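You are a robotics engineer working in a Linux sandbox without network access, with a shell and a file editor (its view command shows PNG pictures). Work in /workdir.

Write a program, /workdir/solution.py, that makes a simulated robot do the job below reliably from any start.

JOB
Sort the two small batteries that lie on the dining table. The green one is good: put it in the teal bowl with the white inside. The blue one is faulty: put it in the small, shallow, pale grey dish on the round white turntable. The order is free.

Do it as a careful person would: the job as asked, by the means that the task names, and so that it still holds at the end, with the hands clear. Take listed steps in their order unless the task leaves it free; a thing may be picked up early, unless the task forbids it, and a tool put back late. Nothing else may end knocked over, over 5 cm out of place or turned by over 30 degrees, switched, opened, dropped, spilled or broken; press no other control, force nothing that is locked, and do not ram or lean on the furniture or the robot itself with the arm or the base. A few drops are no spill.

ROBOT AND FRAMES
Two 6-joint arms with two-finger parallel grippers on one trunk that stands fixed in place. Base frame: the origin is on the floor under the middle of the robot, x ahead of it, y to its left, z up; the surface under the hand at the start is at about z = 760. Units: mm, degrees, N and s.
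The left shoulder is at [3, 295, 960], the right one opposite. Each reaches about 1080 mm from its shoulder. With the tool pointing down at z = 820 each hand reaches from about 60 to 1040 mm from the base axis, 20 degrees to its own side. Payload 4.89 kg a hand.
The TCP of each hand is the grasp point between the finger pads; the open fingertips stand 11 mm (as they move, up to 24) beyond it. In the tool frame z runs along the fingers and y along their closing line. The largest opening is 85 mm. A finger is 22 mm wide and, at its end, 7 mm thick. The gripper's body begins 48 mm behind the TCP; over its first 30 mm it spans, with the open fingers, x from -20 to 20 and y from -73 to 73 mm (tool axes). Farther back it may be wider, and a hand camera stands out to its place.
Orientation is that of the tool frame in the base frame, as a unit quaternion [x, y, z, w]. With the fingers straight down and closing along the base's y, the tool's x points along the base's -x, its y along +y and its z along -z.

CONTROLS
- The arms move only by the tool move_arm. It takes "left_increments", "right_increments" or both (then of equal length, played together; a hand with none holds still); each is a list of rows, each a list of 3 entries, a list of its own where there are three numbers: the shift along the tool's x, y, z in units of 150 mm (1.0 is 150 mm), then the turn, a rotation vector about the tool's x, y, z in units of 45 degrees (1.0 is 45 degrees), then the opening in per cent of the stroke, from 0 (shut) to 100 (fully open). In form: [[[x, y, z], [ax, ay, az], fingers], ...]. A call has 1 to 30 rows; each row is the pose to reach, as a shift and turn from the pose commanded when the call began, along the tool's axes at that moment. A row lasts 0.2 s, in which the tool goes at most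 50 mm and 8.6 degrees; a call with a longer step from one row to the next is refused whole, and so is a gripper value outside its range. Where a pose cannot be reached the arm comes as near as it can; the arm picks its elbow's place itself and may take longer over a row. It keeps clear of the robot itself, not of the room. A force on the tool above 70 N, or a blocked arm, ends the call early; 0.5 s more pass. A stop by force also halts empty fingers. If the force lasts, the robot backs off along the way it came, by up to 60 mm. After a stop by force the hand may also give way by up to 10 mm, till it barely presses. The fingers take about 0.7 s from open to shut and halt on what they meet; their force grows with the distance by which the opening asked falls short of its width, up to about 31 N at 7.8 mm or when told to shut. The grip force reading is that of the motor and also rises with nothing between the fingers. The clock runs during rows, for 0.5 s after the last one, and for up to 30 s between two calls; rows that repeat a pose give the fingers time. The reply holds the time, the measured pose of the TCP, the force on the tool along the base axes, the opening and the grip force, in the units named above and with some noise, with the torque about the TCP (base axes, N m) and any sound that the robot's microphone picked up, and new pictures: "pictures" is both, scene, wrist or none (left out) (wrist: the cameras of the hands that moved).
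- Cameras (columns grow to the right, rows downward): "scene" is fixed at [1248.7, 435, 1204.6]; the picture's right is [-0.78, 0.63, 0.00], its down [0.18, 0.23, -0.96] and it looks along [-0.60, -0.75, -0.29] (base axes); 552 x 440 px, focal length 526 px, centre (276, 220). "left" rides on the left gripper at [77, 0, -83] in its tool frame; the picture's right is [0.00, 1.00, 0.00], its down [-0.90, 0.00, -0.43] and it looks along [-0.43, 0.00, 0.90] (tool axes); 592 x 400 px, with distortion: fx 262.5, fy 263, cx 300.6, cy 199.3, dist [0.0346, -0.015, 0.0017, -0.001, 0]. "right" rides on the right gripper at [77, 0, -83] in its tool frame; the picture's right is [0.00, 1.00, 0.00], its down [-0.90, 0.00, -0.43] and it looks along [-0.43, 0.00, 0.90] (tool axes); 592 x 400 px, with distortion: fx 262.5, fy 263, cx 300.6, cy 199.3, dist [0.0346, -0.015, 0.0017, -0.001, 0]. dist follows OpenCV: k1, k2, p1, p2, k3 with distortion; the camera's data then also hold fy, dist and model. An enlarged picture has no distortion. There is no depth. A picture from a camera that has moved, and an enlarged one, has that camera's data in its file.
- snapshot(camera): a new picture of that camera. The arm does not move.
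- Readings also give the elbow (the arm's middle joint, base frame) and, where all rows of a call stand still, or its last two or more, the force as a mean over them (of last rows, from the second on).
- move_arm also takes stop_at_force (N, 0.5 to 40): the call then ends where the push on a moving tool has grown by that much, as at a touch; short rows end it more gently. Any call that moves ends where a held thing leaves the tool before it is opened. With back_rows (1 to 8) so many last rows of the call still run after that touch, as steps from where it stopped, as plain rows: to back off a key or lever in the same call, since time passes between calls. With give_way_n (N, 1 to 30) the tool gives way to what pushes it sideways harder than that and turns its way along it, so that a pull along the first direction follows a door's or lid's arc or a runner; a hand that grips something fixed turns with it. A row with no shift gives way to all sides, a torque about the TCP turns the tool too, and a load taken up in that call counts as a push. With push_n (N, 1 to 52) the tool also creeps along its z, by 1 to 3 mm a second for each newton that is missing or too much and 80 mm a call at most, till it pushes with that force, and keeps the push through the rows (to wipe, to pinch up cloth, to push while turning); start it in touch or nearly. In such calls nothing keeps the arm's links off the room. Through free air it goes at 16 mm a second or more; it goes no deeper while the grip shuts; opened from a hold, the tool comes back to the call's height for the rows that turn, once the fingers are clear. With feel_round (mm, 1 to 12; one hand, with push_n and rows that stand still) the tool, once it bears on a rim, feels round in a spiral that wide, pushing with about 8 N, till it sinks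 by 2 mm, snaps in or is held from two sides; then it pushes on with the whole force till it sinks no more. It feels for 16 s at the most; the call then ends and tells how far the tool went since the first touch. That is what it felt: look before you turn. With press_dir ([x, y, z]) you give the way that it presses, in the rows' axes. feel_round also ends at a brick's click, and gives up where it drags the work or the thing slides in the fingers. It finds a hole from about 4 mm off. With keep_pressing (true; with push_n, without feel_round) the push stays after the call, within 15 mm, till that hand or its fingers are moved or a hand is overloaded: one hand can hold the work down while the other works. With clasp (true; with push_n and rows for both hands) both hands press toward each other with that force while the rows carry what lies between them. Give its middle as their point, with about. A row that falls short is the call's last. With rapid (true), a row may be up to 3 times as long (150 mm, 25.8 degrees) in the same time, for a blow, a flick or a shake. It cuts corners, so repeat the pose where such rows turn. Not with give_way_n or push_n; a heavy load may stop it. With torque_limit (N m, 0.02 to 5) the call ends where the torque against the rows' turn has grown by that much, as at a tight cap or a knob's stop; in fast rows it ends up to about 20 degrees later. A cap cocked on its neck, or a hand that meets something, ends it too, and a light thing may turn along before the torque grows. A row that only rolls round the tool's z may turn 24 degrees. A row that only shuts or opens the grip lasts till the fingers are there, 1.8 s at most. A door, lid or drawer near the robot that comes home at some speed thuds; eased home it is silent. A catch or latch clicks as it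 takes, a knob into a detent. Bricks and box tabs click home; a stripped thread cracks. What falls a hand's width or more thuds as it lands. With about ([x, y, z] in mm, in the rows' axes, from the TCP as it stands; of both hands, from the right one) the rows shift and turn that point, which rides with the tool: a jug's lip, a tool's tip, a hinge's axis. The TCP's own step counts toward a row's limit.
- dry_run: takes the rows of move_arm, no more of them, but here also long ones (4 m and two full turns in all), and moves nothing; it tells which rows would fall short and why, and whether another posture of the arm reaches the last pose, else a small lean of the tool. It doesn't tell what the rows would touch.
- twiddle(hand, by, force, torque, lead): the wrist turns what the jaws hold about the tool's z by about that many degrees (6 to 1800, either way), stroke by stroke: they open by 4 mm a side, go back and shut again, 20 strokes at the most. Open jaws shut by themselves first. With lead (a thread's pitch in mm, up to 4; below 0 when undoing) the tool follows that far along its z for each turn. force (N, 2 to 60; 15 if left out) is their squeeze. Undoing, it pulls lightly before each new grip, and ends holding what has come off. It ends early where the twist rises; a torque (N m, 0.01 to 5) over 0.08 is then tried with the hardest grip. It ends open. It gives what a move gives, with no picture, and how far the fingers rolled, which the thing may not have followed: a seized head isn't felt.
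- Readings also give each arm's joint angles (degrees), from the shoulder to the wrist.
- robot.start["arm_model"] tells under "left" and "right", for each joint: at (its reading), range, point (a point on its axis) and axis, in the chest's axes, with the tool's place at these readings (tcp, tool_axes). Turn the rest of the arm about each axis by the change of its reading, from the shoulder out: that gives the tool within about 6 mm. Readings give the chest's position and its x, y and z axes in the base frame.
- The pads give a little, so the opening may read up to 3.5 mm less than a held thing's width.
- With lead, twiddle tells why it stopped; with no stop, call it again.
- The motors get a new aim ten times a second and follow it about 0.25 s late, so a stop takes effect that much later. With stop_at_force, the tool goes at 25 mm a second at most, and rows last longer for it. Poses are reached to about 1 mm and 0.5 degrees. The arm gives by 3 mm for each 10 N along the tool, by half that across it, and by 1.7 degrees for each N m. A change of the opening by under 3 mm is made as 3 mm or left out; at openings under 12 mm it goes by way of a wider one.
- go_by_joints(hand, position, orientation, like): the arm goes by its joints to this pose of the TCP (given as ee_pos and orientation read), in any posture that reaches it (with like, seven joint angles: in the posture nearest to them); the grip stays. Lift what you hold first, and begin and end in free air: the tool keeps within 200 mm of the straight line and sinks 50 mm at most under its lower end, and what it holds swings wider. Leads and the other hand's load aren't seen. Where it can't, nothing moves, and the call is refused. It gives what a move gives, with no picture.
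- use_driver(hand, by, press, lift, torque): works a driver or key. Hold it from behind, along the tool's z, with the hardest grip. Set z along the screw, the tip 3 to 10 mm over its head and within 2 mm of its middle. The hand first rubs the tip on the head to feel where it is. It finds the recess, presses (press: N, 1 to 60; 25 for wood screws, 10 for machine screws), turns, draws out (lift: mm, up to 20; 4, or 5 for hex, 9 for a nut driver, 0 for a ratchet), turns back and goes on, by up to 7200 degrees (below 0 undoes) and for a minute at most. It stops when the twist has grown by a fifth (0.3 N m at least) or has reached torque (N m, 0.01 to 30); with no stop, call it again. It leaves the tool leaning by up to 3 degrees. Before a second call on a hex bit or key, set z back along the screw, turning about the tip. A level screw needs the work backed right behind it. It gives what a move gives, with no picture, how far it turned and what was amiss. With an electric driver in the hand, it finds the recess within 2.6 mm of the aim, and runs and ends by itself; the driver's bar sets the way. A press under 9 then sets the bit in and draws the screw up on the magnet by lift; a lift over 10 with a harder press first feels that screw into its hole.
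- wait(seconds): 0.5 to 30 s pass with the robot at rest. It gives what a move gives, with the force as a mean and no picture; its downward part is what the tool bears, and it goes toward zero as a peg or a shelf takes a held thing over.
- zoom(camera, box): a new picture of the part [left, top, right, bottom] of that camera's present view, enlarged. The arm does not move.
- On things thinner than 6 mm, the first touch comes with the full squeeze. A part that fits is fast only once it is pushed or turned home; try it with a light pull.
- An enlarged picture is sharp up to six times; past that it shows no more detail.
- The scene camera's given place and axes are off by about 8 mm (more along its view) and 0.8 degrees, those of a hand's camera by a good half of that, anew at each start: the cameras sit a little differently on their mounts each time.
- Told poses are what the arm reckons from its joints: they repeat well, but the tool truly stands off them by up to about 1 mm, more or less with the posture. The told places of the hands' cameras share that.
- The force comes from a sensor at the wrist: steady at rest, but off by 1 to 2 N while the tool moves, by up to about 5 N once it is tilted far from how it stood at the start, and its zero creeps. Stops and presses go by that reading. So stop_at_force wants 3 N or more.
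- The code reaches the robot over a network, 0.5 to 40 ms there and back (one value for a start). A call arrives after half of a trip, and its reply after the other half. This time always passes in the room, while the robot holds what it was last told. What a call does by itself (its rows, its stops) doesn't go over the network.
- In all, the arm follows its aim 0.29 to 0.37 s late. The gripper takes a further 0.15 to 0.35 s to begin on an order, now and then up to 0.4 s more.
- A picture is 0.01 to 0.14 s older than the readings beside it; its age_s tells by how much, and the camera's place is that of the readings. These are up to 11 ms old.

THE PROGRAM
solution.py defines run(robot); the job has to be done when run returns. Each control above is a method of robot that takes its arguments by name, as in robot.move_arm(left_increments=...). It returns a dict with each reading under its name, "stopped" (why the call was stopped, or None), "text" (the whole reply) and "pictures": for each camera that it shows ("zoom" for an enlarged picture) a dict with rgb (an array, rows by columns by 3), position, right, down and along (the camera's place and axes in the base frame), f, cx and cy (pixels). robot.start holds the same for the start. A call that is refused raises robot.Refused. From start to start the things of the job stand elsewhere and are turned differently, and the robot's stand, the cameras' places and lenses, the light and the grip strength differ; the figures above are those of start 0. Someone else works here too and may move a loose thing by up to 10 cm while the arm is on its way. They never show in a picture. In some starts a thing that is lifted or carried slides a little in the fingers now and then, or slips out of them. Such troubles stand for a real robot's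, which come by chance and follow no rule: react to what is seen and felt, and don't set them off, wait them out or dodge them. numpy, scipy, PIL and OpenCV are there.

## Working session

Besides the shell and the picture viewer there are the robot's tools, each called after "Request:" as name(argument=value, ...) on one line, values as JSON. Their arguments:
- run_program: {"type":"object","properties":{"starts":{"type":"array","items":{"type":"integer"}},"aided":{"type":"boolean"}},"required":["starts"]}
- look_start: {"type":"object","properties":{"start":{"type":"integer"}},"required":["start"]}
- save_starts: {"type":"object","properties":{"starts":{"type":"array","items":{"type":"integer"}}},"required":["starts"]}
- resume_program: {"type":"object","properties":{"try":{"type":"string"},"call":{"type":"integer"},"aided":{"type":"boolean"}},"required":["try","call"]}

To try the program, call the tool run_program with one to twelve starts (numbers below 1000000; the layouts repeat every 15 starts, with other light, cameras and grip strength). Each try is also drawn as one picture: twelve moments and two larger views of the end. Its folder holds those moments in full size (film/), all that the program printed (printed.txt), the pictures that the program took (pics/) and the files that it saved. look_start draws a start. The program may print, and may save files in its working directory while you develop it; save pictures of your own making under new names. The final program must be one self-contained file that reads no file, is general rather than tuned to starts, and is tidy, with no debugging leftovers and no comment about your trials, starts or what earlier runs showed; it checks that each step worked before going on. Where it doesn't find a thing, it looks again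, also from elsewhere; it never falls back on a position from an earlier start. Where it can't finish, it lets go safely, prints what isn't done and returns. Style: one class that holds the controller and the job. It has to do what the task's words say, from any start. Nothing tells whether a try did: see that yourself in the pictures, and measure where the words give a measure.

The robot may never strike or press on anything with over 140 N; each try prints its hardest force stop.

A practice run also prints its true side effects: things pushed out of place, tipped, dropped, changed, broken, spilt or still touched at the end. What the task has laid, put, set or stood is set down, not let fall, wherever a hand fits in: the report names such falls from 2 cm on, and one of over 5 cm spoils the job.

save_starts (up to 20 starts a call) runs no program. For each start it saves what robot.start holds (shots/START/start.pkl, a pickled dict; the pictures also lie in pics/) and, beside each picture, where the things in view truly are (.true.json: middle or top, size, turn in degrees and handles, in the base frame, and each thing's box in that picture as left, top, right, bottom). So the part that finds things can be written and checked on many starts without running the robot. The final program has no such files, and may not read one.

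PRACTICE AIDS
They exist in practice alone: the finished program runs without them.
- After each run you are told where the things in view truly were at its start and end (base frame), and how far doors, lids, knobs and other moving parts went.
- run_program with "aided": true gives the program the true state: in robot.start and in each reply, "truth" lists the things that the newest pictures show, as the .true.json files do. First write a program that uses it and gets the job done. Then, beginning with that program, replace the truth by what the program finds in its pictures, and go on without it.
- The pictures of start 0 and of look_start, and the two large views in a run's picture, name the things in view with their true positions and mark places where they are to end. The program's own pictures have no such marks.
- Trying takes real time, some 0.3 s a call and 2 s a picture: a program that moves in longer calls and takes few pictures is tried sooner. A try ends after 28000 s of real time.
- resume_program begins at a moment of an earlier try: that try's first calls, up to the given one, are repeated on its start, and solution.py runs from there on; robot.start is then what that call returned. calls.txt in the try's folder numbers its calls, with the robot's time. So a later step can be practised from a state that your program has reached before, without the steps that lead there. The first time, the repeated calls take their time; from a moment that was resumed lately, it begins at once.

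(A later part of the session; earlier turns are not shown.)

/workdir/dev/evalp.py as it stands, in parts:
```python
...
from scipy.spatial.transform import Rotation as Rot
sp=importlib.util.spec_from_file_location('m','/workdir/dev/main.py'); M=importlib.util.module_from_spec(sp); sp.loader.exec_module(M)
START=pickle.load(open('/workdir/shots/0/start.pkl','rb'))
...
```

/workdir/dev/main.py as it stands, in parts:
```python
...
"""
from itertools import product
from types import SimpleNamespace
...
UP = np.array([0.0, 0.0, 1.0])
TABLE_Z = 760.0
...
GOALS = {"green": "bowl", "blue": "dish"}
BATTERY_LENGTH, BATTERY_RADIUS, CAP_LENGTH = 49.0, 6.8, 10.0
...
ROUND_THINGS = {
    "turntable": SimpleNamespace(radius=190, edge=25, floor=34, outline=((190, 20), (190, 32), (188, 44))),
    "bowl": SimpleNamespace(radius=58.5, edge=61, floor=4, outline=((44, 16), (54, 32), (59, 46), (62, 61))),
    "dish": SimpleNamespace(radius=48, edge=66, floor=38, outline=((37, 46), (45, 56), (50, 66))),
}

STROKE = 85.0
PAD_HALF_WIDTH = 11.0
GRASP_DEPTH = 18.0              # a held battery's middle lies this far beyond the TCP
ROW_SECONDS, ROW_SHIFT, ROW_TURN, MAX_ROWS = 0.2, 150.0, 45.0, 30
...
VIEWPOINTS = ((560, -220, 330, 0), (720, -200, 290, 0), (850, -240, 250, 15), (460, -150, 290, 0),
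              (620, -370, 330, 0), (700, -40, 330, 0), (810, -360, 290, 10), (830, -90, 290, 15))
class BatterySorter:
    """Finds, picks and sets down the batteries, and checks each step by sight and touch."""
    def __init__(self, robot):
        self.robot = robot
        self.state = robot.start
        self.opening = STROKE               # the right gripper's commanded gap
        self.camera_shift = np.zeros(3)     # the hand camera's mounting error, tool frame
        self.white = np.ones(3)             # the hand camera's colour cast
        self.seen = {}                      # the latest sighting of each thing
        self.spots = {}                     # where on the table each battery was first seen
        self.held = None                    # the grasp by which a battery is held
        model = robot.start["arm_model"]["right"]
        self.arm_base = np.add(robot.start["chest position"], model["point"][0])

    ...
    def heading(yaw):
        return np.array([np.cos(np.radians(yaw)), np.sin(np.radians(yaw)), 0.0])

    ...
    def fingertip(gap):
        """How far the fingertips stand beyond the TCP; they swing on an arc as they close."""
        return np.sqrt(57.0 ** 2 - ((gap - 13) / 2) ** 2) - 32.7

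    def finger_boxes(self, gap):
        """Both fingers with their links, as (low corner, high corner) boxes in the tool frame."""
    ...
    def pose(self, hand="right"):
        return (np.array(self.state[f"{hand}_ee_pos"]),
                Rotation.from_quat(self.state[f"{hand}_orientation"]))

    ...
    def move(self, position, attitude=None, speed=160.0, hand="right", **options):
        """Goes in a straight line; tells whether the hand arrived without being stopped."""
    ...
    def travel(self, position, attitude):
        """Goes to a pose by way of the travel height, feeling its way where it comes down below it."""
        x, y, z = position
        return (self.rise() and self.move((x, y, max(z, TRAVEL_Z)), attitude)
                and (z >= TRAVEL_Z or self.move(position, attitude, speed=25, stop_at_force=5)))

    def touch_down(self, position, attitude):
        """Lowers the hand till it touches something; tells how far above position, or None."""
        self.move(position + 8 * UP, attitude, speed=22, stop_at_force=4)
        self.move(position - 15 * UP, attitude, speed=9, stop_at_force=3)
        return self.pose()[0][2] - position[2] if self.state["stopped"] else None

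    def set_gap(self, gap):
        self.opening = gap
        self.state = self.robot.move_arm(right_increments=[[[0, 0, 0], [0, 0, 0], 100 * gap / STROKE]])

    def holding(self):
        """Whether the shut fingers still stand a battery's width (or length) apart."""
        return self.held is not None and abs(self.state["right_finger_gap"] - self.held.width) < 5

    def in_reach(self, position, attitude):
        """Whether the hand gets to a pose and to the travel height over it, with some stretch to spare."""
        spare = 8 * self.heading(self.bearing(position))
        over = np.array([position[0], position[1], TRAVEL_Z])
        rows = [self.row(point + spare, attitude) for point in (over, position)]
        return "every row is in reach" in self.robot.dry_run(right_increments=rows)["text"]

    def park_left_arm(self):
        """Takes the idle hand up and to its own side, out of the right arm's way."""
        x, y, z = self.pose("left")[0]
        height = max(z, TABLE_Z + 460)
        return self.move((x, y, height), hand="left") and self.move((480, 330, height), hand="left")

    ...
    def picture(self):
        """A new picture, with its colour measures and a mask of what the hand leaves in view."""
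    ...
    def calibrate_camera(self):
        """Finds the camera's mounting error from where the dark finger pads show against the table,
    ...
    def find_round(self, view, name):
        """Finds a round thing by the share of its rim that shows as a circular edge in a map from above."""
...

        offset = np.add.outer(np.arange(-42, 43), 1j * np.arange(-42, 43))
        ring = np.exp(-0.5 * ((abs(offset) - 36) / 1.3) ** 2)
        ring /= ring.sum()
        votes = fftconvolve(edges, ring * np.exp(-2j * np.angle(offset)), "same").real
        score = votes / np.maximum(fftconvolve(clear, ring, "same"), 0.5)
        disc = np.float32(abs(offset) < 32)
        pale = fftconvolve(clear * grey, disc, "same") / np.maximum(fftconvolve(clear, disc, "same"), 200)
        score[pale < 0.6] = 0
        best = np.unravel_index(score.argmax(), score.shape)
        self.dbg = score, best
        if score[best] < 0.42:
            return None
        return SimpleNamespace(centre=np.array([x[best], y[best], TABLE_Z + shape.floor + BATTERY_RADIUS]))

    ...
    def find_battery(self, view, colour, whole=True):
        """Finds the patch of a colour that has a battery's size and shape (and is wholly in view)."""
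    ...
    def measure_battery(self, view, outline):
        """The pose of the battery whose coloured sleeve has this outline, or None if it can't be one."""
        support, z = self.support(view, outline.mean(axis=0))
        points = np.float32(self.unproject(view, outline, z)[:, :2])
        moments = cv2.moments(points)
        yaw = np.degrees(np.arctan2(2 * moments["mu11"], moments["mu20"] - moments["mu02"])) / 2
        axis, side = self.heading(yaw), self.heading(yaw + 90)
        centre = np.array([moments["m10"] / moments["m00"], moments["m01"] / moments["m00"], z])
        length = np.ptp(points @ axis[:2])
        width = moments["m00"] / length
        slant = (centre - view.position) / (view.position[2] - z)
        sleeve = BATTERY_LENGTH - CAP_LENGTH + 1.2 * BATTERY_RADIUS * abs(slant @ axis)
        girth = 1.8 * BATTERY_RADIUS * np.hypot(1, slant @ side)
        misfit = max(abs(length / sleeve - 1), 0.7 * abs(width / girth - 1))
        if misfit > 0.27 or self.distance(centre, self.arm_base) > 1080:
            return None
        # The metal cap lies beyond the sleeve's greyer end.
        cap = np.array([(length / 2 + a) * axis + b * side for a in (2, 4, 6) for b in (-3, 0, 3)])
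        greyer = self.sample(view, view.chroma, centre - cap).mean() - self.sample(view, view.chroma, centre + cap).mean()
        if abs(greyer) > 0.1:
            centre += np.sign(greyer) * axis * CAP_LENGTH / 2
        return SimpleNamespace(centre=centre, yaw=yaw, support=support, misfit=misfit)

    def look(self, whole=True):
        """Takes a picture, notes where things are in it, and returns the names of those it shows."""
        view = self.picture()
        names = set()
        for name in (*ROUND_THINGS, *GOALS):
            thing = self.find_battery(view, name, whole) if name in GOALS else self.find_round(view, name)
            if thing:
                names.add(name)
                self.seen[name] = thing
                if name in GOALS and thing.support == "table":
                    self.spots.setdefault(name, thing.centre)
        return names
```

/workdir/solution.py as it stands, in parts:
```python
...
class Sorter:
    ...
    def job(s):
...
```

```bash
cd /workdir; python3 - <<'E'
s=open('dev/main.py').read()
s=s.replace("""        score[pale < 0.6] = 0
""","""        score[pale < 0.6] = 0
        if name == "dish":
            score[self.distance((x, y), self.seen["turntable"].centre) > 165] = 0
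        elif name == "bowl":
            score[self.distance((x, y), self.arm_base) > REACH] = 0
""")
s=s.replace("if score[best] < 0.42:","if score[best] < 0.55:")
s=s.replace("self.arm_base) > 1080:","self.arm_base) > REACH:")
s=s.replace("STROKE = 85.0\n","REACH = 1080.0\nSTROKE = 85.0\n")
s=s.replace("""        self.held = None  ""","""        self.misses = Counter()             # how often each kind of grasp has failed
        self.held = None  """)
s=s.replace("from itertools import product","from collections import Counter\nfrom itertools import product")
a=s.index("    def look(self")
s=s[:a]+'''    def look(self, whole=True):
        """Takes a picture, notes where things are in it, and returns the names of those it shows."""
        view = self.picture()
        names = set()
        for name in (*ROUND_THINGS, *GOALS):
            if name in GOALS:
                thing = self.find_battery(view, name, whole)
            elif name == "turntable" and name in self.seen or name == "dish" and "turntable" not in self.seen:
                continue
            else:
                thing = self.find_round(view, name)
            if thing:
                names.add(name)
                self.seen[name] = thing
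                if name in GOALS and thing.support == "table":
                    self.spots.setdefault(name, thing.centre)
        return names

    def vantage(self, point):
        """A pose from which the camera sees a point and a hand's width all round it."""
        yaw, distance = self.bearing(point), self.distance(point, self.arm_base)
        x, y, _ = self.arm_base + min(distance, 830) * self.heading(yaw)
        return (x, y, TABLE_Z + 220), self.attitude(yaw, np.clip((distance - 800) / 10, 0, 20))

    def locate(self, name):
        """Looks for a thing where it was last, then from all over the table; tells whether it is seen."""
        poses = [self.vantage(self.seen[name].centre)] if name in self.seen else []
        poses += [((x, y, TABLE_Z + height), self.attitude(0, lean)) for x, y, height, lean in VIEWPOINTS]
        return any(self.travel(*pose) and name in self.look() for pose in poses)

    # ---------------------------------------------------------------- planning

    def obstacles(self, colour):
        """Points on the things that the hand has to keep off while it handles a battery."""
        points = [np.array([[0.0, 0.0, 0.0]])]
        for name, thing in self.seen.items():
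            if name in ROUND_THINGS:
                for radius, height in ROUND_THINGS[name].outline:
                    angles = np.arange(0, 2 * np.pi, 4 / radius)
                    points.append(np.column_stack([thing.centre[0] + radius * np.cos(angles),
                                                   thing.centre[1] + radius * np.sin(angles),
                                                   np.full_like(angles, TABLE_Z + height)]))
            elif name != colour:
                points.append([thing.centre + a * self.heading(thing.yaw) + b * self.heading(thing.yaw + 90)
                               for a in np.linspace(-25, 25, 11) for b in (-6, 6)])
        return np.concatenate(points)

    def clearance(self, plan, points):
        """The least distance between the points and the hand on its way in; negative where they overlap."""
        boxes = np.concatenate([self.finger_boxes(plan.gap), [BODY_BOX]])
        near = points[np.linalg.norm(points - plan.position, axis=1) < 180]
        local = plan.attitude.inv().apply(np.concatenate([near - plan.position - back * plan.way
                                                          for back in (0, 12, 24, 40)]))[:, None]
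        outside = np.maximum(boxes[:, 0] - local, local - boxes[:, 1])
        return (np.linalg.norm(outside.clip(0), axis=2) + outside.max(axis=2).clip(max=0)).min(initial=100)

    def choose(self, plans, colour):
        """The plan within reach that costs least, counting what it lacks in clearance."""
        points = self.obstacles(colour)
        plans.sort(key=lambda plan: plan.cost + 6 * max(0, 6 - self.clearance(plan, points)))
        return next((plan for plan in plans if self.in_reach(plan.position, plan.attitude)), None)

    def plan_grasp(self, colour):
        """How to take a battery: upright and by its sides if there is room, else leaning or by its ends."""
        battery = self.seen[colour]
        bearing = self.bearing(battery.centre)
        plans = []
        for (by_ends, gap, cost), lean, flip in product(GRIPS, (0, 12, -12, 24, -24, 36, -36), (0, 180)):
            twist = (battery.yaw + 90 * by_ends + flip - bearing + 180) % 360 - 180
            if abs(twist) > 130:
                continue
            attitude = self.attitude(bearing + twist, lean)
            grip = np.array([lean / 5, 0, GRASP_DEPTH])
            position = battery.centre - attitude.apply(grip)
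            lowest = attitude.apply((np.sign(lean) * PAD_HALF_WIDTH, 0, self.fingertip(gap)))[2]
            position[2] = battery.centre[2] - BATTERY_RADIUS - lowest
            kind = (colour, gap, lean)
            plans.append(SimpleNamespace(
                position=position, attitude=attitude, way=-attitude.apply(UP), standoff=60 + abs(lean) / 2,
                gap=gap, width=BATTERY_LENGTH if by_ends else 2 * BATTERY_RADIUS, by_ends=by_ends,
                grip=grip, lean=lean, kind=kind, cost=cost + abs(lean) + abs(twist) / 20 + 20 * self.misses[kind]))
        return self.choose(plans, colour)

    def plan_release(self, colour, centre, standoff):
        """How to set the held battery down at a point, as nearly level as the arm's reach allows."""
        held = self.held
        plans = []
        for lean, twist in product(range(-24, 49, 4), (0, 45, -45, 90, -90)):
            attitude = self.attitude(self.bearing(centre) + twist, lean)
            tilt = 0 if held.by_ends else abs(lean - held.lean)
            position = centre - attitude.apply(held.grip) + UP * np.sin(np.radians(tilt)) * BATTERY_LENGTH * 0.43
            plans.append(SimpleNamespace(position=position, attitude=attitude, way=UP, standoff=standoff,
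                                         gap=held.width + 12, cost=tilt + abs(lean) / 2 + abs(twist) / 2))
        return self.choose(plans, colour)

    # ---------------------------------------------------------------- the job

    def shifted(self, name, before, tolerance):
        """Whether the latest sighting of a thing differs from an earlier one."""
        now = self.seen[name]
        turn = abs((now.yaw - before.yaw + 90) % 180 - 90) if name in GOALS else 0
        return self.distance(now.centre, before.centre) > tolerance or turn > 2 * tolerance

    def close_in(self, name, make_plan):
        """Brings the hand close over a thing, following it if it gets moved; returns the plan or None."""
        for _ in range(4):
            before, plan = self.seen[name], make_plan()
            if plan is None:
                return None
            if self.held is None:
                self.opening = plan.gap
            if not self.travel(plan.position + plan.standoff * plan.way, plan.attitude) or name not in self.look():
                return None
            if not self.shifted(name, before, 6):
                plan.position += self.seen[name].centre - before.centre
                self.move(plan.position + plan.standoff * plan.way, plan.attitude)
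                return plan
        return None

    def pick(self, colour):
        """Grasps a battery and lifts it; tells whether it is in the hand."""
        grasp = self.close_in(colour, lambda: self.plan_grasp(colour))
        if grasp is None:
            return False
        before = self.seen[colour]
        if self.touch_down(grasp) is not None:
            swing = self.fingertip(grasp.width) - self.fingertip(grasp.gap)
            self.move(self.pose()[0] + (swing + 0.5) * UP)
            self.look(whole=False)
            if not self.shifted(colour, before, 8):
                self.held = grasp
                self.set_gap(0)
                if not self.holding():
                    self.misses[grasp.kind] += 1
                    self.set_gap(grasp.gap)
        self.move(grasp.position + grasp.standoff * grasp.way, speed=60)
        return self.holding()

    def set_down(self, plan, goal=None):
        """Lowers the held battery till it touches, and lets go if that is where it should be."""
        before = self.seen.get(goal)
        height = self.touch_down(plan)
        arrived = height is not None and height < 14 and self.holding()
        if arrived and goal:
            arrived = goal in self.look() and not self.shifted(goal, before, 15)
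        if arrived:
            self.set_gap(plan.gap)
            self.held = None
        self.move(plan.position + plan.standoff * plan.way, speed=60)
        return arrived

    def set_aside(self, colour):
        """Lays the held battery on the freest of the spots where a battery lay at first."""
        points = self.obstacles(colour)
        for spot in sorted(self.spots.values(), key=lambda spot: -self.distance(points.T, spot).min()):
            plan = self.holding() and self.plan_release(colour, spot, 50)
            if plan and self.travel(plan.position + plan.standoff * plan.way, plan.attitude):
                self.set_down(plan)

    def deliver(self, colour):
        """Carries the held battery to its goal and sets it down there, or else back on the table."""
        goal = GOALS[colour]
        depth = ROUND_THINGS[goal].edge - ROUND_THINGS[goal].floor
        for attempt in range(3):
            if not self.holding() or self.held.by_ends or attempt and not self.locate(goal):
                break
            plan = self.close_in(goal, lambda: self.plan_release(colour, self.seen[goal].centre, depth + 12))
            if plan:
                self.set_down(plan, goal)
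        self.set_aside(colour)
        self.seen[colour].centre = self.pose()[0]

    def sort(self, colour):
        """Gets one battery into its goal; tells whether it has been seen lying there."""
        goal = GOALS[colour]
        if goal not in self.seen and not self.locate(goal):
            return False
        for _ in range(8):
            if self.holding() or not self.locate(colour):
                return False
            if self.seen[colour].support == goal:
                return True
            if self.pick(colour):
                self.deliver(colour)
        return False

    def run(self):
        self.park_left_arm()
        for x, y, height, lean in VIEWPOINTS:
            if self.travel((x, y, TABLE_Z + height), self.attitude(0, lean)) and self.calibrate_camera():
                break
        self.look()
        done = {colour: self.sort(colour) for colour in GOALS}
        done["green"] = self.sort("green")
        print(done)


def run(robot):
    BatterySorter(robot).run()
'''
s=s.replace("GRASP_DEPTH = 18.0 ","BODY_BOX = ((-56, -38, -160), (97, 38, -78))     # the palm and the camera, tool frame\nGRIPS = ((False, 38, 0), (False, 28, 6), (True, 68, 30))    # by the ends or not, opening, cost\nGRASP_DEPTH = 18.0 ")
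a=s.index("    def touch_down"); b=s.index("    def set_gap")
s=s[:a]+'''    def touch_down(self, plan):
        """Lowers the hand till it touches something; tells how far above the planned pose, or None."""
        self.move(plan.position + 8 * plan.way, plan.attitude, speed=22, stop_at_force=4)
        self.move(plan.position - 15 * plan.way, plan.attitude, speed=9, stop_at_force=3)
        return self.pose()[0][2] - plan.position[2] if self.state["stopped"] else None

'''+s[b:]
s=s.replace('''        return self.held is not None and abs(self.state["right_finger_gap"] - self.held.width) < 5
''','''        if self.held and abs(self.state["right_finger_gap"] - self.held.width) > 5:
            self.held = None
        return self.held is not None
''')
open('dev/main.py','w').write(s)
E
cat > dev/hook.py <<'E'


# ======== development hook
import pickle as _pk
class _Spy:
    def __init__(s,robot):
        s._r=robot; s.start=robot.start; s.Refused=robot.Refused; s.log=[]; s.f=open('trace.txt','w'); s.st=robot.start; s.owner=None; s.n=0
    def w(s,*a): print(*a,file=s.f); s.f.flush()
    def tr(s,r):
        return ' '.join('%s%s/%d/%d'%(t['name'][:2],[int(c) for c in t['centre']],t['yaw'],t['tilt']) for t in r.get('truth',[]) if t['name'] in('rechargeable battery','bowl','trinket dish'))
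    def chain(s):
        import sys
        f=sys._getframe(2); out=[]
        while f and f.f_code.co_name!='run':
            if not f.f_code.co_name.startswith('<'): out.append(f.f_code.co_name)
            f=f.f_back
        return '.'.join(n for n in out[::-1] if n not in('sort','move','look','picture','spy_look'))
    def move_arm(s,**k):
        r=s._r.move_arm(**k); s.st=r; s.n+=1
        s.w(s.n,'%.1f'%r['clock'],s.chain(),r['right_ee_pos'],'gap',r['right_finger_gap'],'F',r['right_contact_force'],(r['stopped'] or '')[:110].replace('the force on the tool changed by as much as was asked; the commanded pose now lies on the row','TOUCH'), r.get('sound',''), '|'.join(l for l in r['text'].split('\n') if 'sound' in l or 'heard' in l))
        return r
    def dry_run(s,**k): s.n+=1; return s._r.dry_run(**k)
    def wait(s,**k): s.n+=1; s.st=s._r.wait(**k); s.w(s.n,'wait'); return s.st
    def snapshot(s,camera):
        r=s._r.snapshot(camera=camera); s.n+=1; s.last=r
        s.log.append(dict(tag=s.chain(),n=s.n,pic=r['pictures'][camera],truth=r.get('truth',[]),st={k:v for k,v in s.st.items() if k not in('pictures','text','truth')}))
        return r
class _Dev(BatterySorter):
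    def look(s,*a,**k):
        names=BatterySorter.look(s,*a,**k)
        s.robot.w('    look',len(s.robot.log)-1,' '.join('%s%s%s'%(n,np.round(s.seen[n].centre).astype(int).tolist(),'/%d/%s'%(s.seen[n].yaw,s.seen[n].support) if n in GOALS else '') for n in sorted(names)),'|| TRUE',s.robot.tr(s.robot.last))
        return names
    def choose(s,plans,colour):
        p=BatterySorter.choose(s,plans,colour)
        s.robot.w('    plan',p and (np.round(p.position).tolist(),np.round(p.attitude.as_euler('ZYX',degrees=True)).tolist(),p.gap,round(float(s.clearance(p,s.obstacles(colour))),1)))
        return p
def run(robot):
    spy=_Spy(robot); job=_Dev(spy)
    try: job.run()
    finally:
        spy.w('cal',job.camera_shift,job.white); _pk.dump(spy.log,open('log.pkl','wb'))
E
cat dev/main.py dev/hook.py > solution.py; python3 -c "import ast;ast.parse(open('solution.py').read())"
```

```text
(no output)
```

Request:
run_program(starts=[3,7,8,9,11,12,14,17], aided=true)

```text
start 3: the program ran to its end; ended at 129 s after 95 calls; force stops 0; side effects: none; picture: runs/005_start3/film.png
truly, at the start (base frame, mm): rechargeable battery middle [742.0, -106.0, 767.0], turned -45.0 degrees; bowl middle [601.0, -318.0, 791.0], turned -45.0 degrees; rechargeable battery middle [575.0, -137.0, 767.0], turned -64.0 degrees; trinket dish middle [998.0, -256.0, 810.0], turned -115.0 degrees
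truly, at the end (base frame, mm): rechargeable battery middle [599.0, -319.0, 771.0], turned 11.0 degrees; bowl middle [601.0, -318.0, 791.0], turned -45.0 degrees; rechargeable battery middle [999.0, -258.0, 805.0], turned -168.0 degrees; trinket dish middle [998.0, -256.0, 810.0], turned -115.0 degrees; pepper shaker middle [969.0, -146.0, 821.0], turned 45.0 degrees
truly, parts that move: lazy susan turntable turns from 0 (shut) to 360 (open) degrees: -70 at the start, -70 to -70 on the way, -70 at the end
{'green': True, 'blue': True}

start 7: the program ran to its end; ended at 118 s after 92 calls; force stops 0; side effects: none; picture: runs/005_start7/film.png
truly, at the start (base frame, mm): rechargeable battery middle [742.0, -105.0, 767.0], turned -45.0 degrees; bowl middle [601.0, -318.0, 791.0], turned -45.0 degrees; rechargeable battery middle [575.0, -173.0, 767.0], turned 148.0 degrees; trinket dish middle [998.0, -256.0, 810.0], turned -115.0 degrees; glass teapot lid middle [976.0, -480.0, 862.0], turned -45.0 degrees
truly, at the end (base frame, mm): rechargeable battery middle [599.0, -320.0, 771.0], turned 11.0 degrees; bowl middle [601.0, -318.0, 791.0], turned -45.0 degrees; rechargeable battery middle [999.0, -255.0, 805.0], turned -172.0 degrees; trinket dish middle [998.0, -256.0, 810.0], turned -115.0 degrees; glass teapot lid middle [976.0, -480.0, 862.0], turned -45.0 degrees; pepper shaker middle [969.0, -145.0, 821.0], turned 45.0 degrees
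truly, parts that move: lazy susan turntable turns from 0 (shut) to 360 (open) degrees: -70 at the start, -70.1 to -70 on the way, -70.1 at the end
{'green': True, 'blue': True}

start 8: the program ran to its end; ended at 113 s after 80 calls; force stops 0; side effects: none; picture: runs/005_start8/film.png
truly, at the start (base frame, mm): rechargeable battery middle [742.0, -105.0, 767.0], turned -45.0 degrees; bowl middle [601.0, -318.0, 791.0], turned -45.0 degrees; rechargeable battery middle [532.0, -175.0, 767.0], turned 31.0 degrees; trinket dish middle [998.0, -256.0, 810.0], turned -115.0 degrees; glass teapot lid middle [976.0, -480.0, 862.0], turned -45.0 degrees; glass teapot middle [975.0, -493.0, 807.0], turned 85.0 degrees
truly, at the end (base frame, mm): rechargeable battery middle [600.0, -318.0, 771.0], turned 10.0 degrees; bowl middle [601.0, -318.0, 791.0], turned -45.0 degrees; rechargeable battery middle [997.0, -257.0, 805.0], turned 9.0 degrees; trinket dish middle [998.0, -256.0, 810.0], turned -115.0 degrees; glass teapot lid middle [976.0, -480.0, 862.0], turned -45.0 degrees; pepper shaker middle [969.0, -145.0, 821.0], turned 45.0 degrees; glass teapot middle [975.0, -493.0, 807.0], turned 85.0 degrees
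truly, parts that move: lazy susan turntable turns from 0 (shut) to 360 (open) degrees: -70 at the start, -70 to -70 on the way, -70 at the end
{'green': True, 'blue': True}

start 9: the program ran to its end; ended at 121 s after 92 calls; force stops 0; side effects: none; picture: runs/005_start9/film.png
truly, at the start (base frame, mm): rechargeable battery middle [742.0, -105.0, 767.0], turned -45.0 degrees; bowl middle [601.0, -318.0, 791.0], turned -45.0 degrees; rechargeable battery middle [524.0, -210.0, 767.0], turned -173.0 degrees; trinket dish middle [998.0, -256.0, 810.0], turned -115.0 degrees; glass teapot lid middle [976.0, -480.0, 862.0], turned -45.0 degrees
truly, at the end (base frame, mm): rechargeable battery middle [598.0, -319.0, 771.0], turned 10.0 degrees; bowl middle [601.0, -318.0, 791.0], turned -45.0 degrees; rechargeable battery middle [998.0, -259.0, 805.0], turned -171.0 degrees; trinket dish middle [997.0, -256.0, 810.0], turned -115.0 degrees; glass teapot lid middle [976.0, -480.0, 862.0], turned -45.0 degrees; pepper shaker middle [969.0, -145.0, 821.0], turned 45.0 degrees
truly, parts that move: lazy susan turntable turns from 0 (shut) to 360 (open) degrees: -70 at the start, -70.2 to -70 on the way, -70.2 at the end
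{'green': True, 'blue': True}

start 11: the program ran to its end; ended at 92 s after 67 calls; force stops 0; side effects: none; picture: runs/005_start11/film.png
truly, at the start (base frame, mm): rechargeable battery middle [742.0, -106.0, 767.0], turned -45.0 degrees; bowl middle [601.0, -318.0, 791.0], turned -45.0 degrees; rechargeable battery middle [515.0, -92.0, 767.0], turned 85.0 degrees; trinket dish middle [998.0, -256.0, 810.0], turned -115.0 degrees; glass teapot lid middle [976.0, -481.0, 862.0], turned -45.0 degrees; glass teapot middle [975.0, -493.0, 807.0], turned 85.0 degrees
truly, at the end (base frame, mm): rechargeable battery middle [598.0, -317.0, 771.0], turned 10.0 degrees; bowl middle [601.0, -318.0, 791.0], turned -45.0 degrees; rechargeable battery middle [999.0, -257.0, 805.0], turned 11.0 degrees; trinket dish middle [997.0, -256.0, 810.0], turned -115.0 degrees; glass teapot lid middle [976.0, -481.0, 862.0], turned -45.0 degrees; pepper shaker middle [969.0, -146.0, 821.0], turned 45.0 degrees; glass teapot middle [975.0, -493.0, 807.0], turned 85.0 degrees
truly, parts that move: lazy susan turntable turns from 0 (shut) to 360 (open) degrees: -70 at the start, -70.1 to -70 on the way, -70.1 at the end
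{'green': True, 'blue': True}

start 12: the program ran to its end; ended at 95 s after 77 calls; force stops 0; side effects: none; picture: runs/005_start12/film.png
truly, at the start (base frame, mm): rechargeable battery middle [777.0, -70.0, 767.0], turned -45.0 degrees; bowl middle [637.0, -283.0, 791.0], turned -45.0 degrees; rechargeable battery middle [573.0, -197.0, 767.0], turned 134.0 degrees; trinket dish middle [1033.0, -221.0, 810.0], turned -115.0 degrees
truly, at the end (base frame, mm): rechargeable battery middle [634.0, -283.0, 771.0], turned 13.0 degrees; bowl middle [637.0, -283.0, 791.0], turned -45.0 degrees; rechargeable battery middle [1031.0, -223.0, 805.0], turned -169.0 degrees; trinket dish middle [1032.0, -221.0, 810.0], turned -115.0 degrees; glass teapot lid middle [1011.0, -445.0, 862.0], turned -45.0 degrees; pepper shaker middle [1005.0, -110.0, 821.0], turned 45.0 degrees
truly, parts that move: lazy susan turntable turns from 0 (shut) to 360 (open) degrees: -70 at the start, -70 to -70 on the way, -70 at the end
{'green': True, 'blue': True}

start 14: the program ran to its end; ended at 118 s after 88 calls; force stops 0; side effects: none; picture: runs/005_start14/film.png
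truly, at the start (base frame, mm): rechargeable battery middle [742.0, -105.0, 767.0], turned -45.0 degrees; bowl middle [601.0, -318.0, 791.0], turned -45.0 degrees; rechargeable battery middle [542.0, -182.0, 767.0], turned -65.0 degrees; trinket dish middle [998.0, -256.0, 810.0], turned -115.0 degrees
truly, at the end (base frame, mm): rechargeable battery middle [599.0, -320.0, 771.0], turned 10.0 degrees; bowl middle [601.0, -318.0, 791.0], turned -45.0 degrees; rechargeable battery middle [997.0, -250.0, 805.0], turned -172.0 degrees; trinket dish middle [998.0, -256.0, 810.0], turned -115.0 degrees; glass teapot lid middle [976.0, -480.0, 862.0], turned -45.0 degrees; pepper shaker middle [969.0, -145.0, 821.0], turned 45.0 degrees
truly, parts that move: lazy susan turntable turns from 0 (shut) to 360 (open) degrees: -70 at the start, -70.1 to -70 on the way, -70.1 at the end
{'green': True, 'blue': True}

start 17: the program ran to its end; ended at 91 s after 71 calls; force stops 0; side effects: none; picture: runs/005_start17/film.png
truly, at the start (base frame, mm): rechargeable battery middle [742.0, -105.0, 767.0], turned -45.0 degrees; bowl middle [601.0, -318.0, 791.0], turned -45.0 degrees; rechargeable battery middle [628.0, -194.0, 767.0], turned 154.0 degrees; trinket dish middle [998.0, -256.0, 810.0], turned -115.0 degrees
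truly, at the end (base frame, mm): rechargeable battery middle [598.0, -319.0, 771.0], turned 11.0 degrees; bowl middle [601.0, -318.0, 791.0], turned -45.0 degrees; rechargeable battery middle [997.0, -257.0, 805.0], turned -168.0 degrees; trinket dish middle [997.0, -255.0, 810.0], turned -115.0 degrees; glass teapot lid middle [976.0, -480.0, 862.0], turned -45.0 degrees; pepper shaker middle [970.0, -144.0, 821.0], turned 45.0 degrees; glass teapot middle [975.0, -493.0, 807.0], turned 85.0 degrees
truly, parts that move: lazy susan turntable turns from 0 (shut) to 360 (open) degrees: -70 at the start, -70.5 to -70 on the way, -70.5 at the end
{'green': True, 'blue': True}
```

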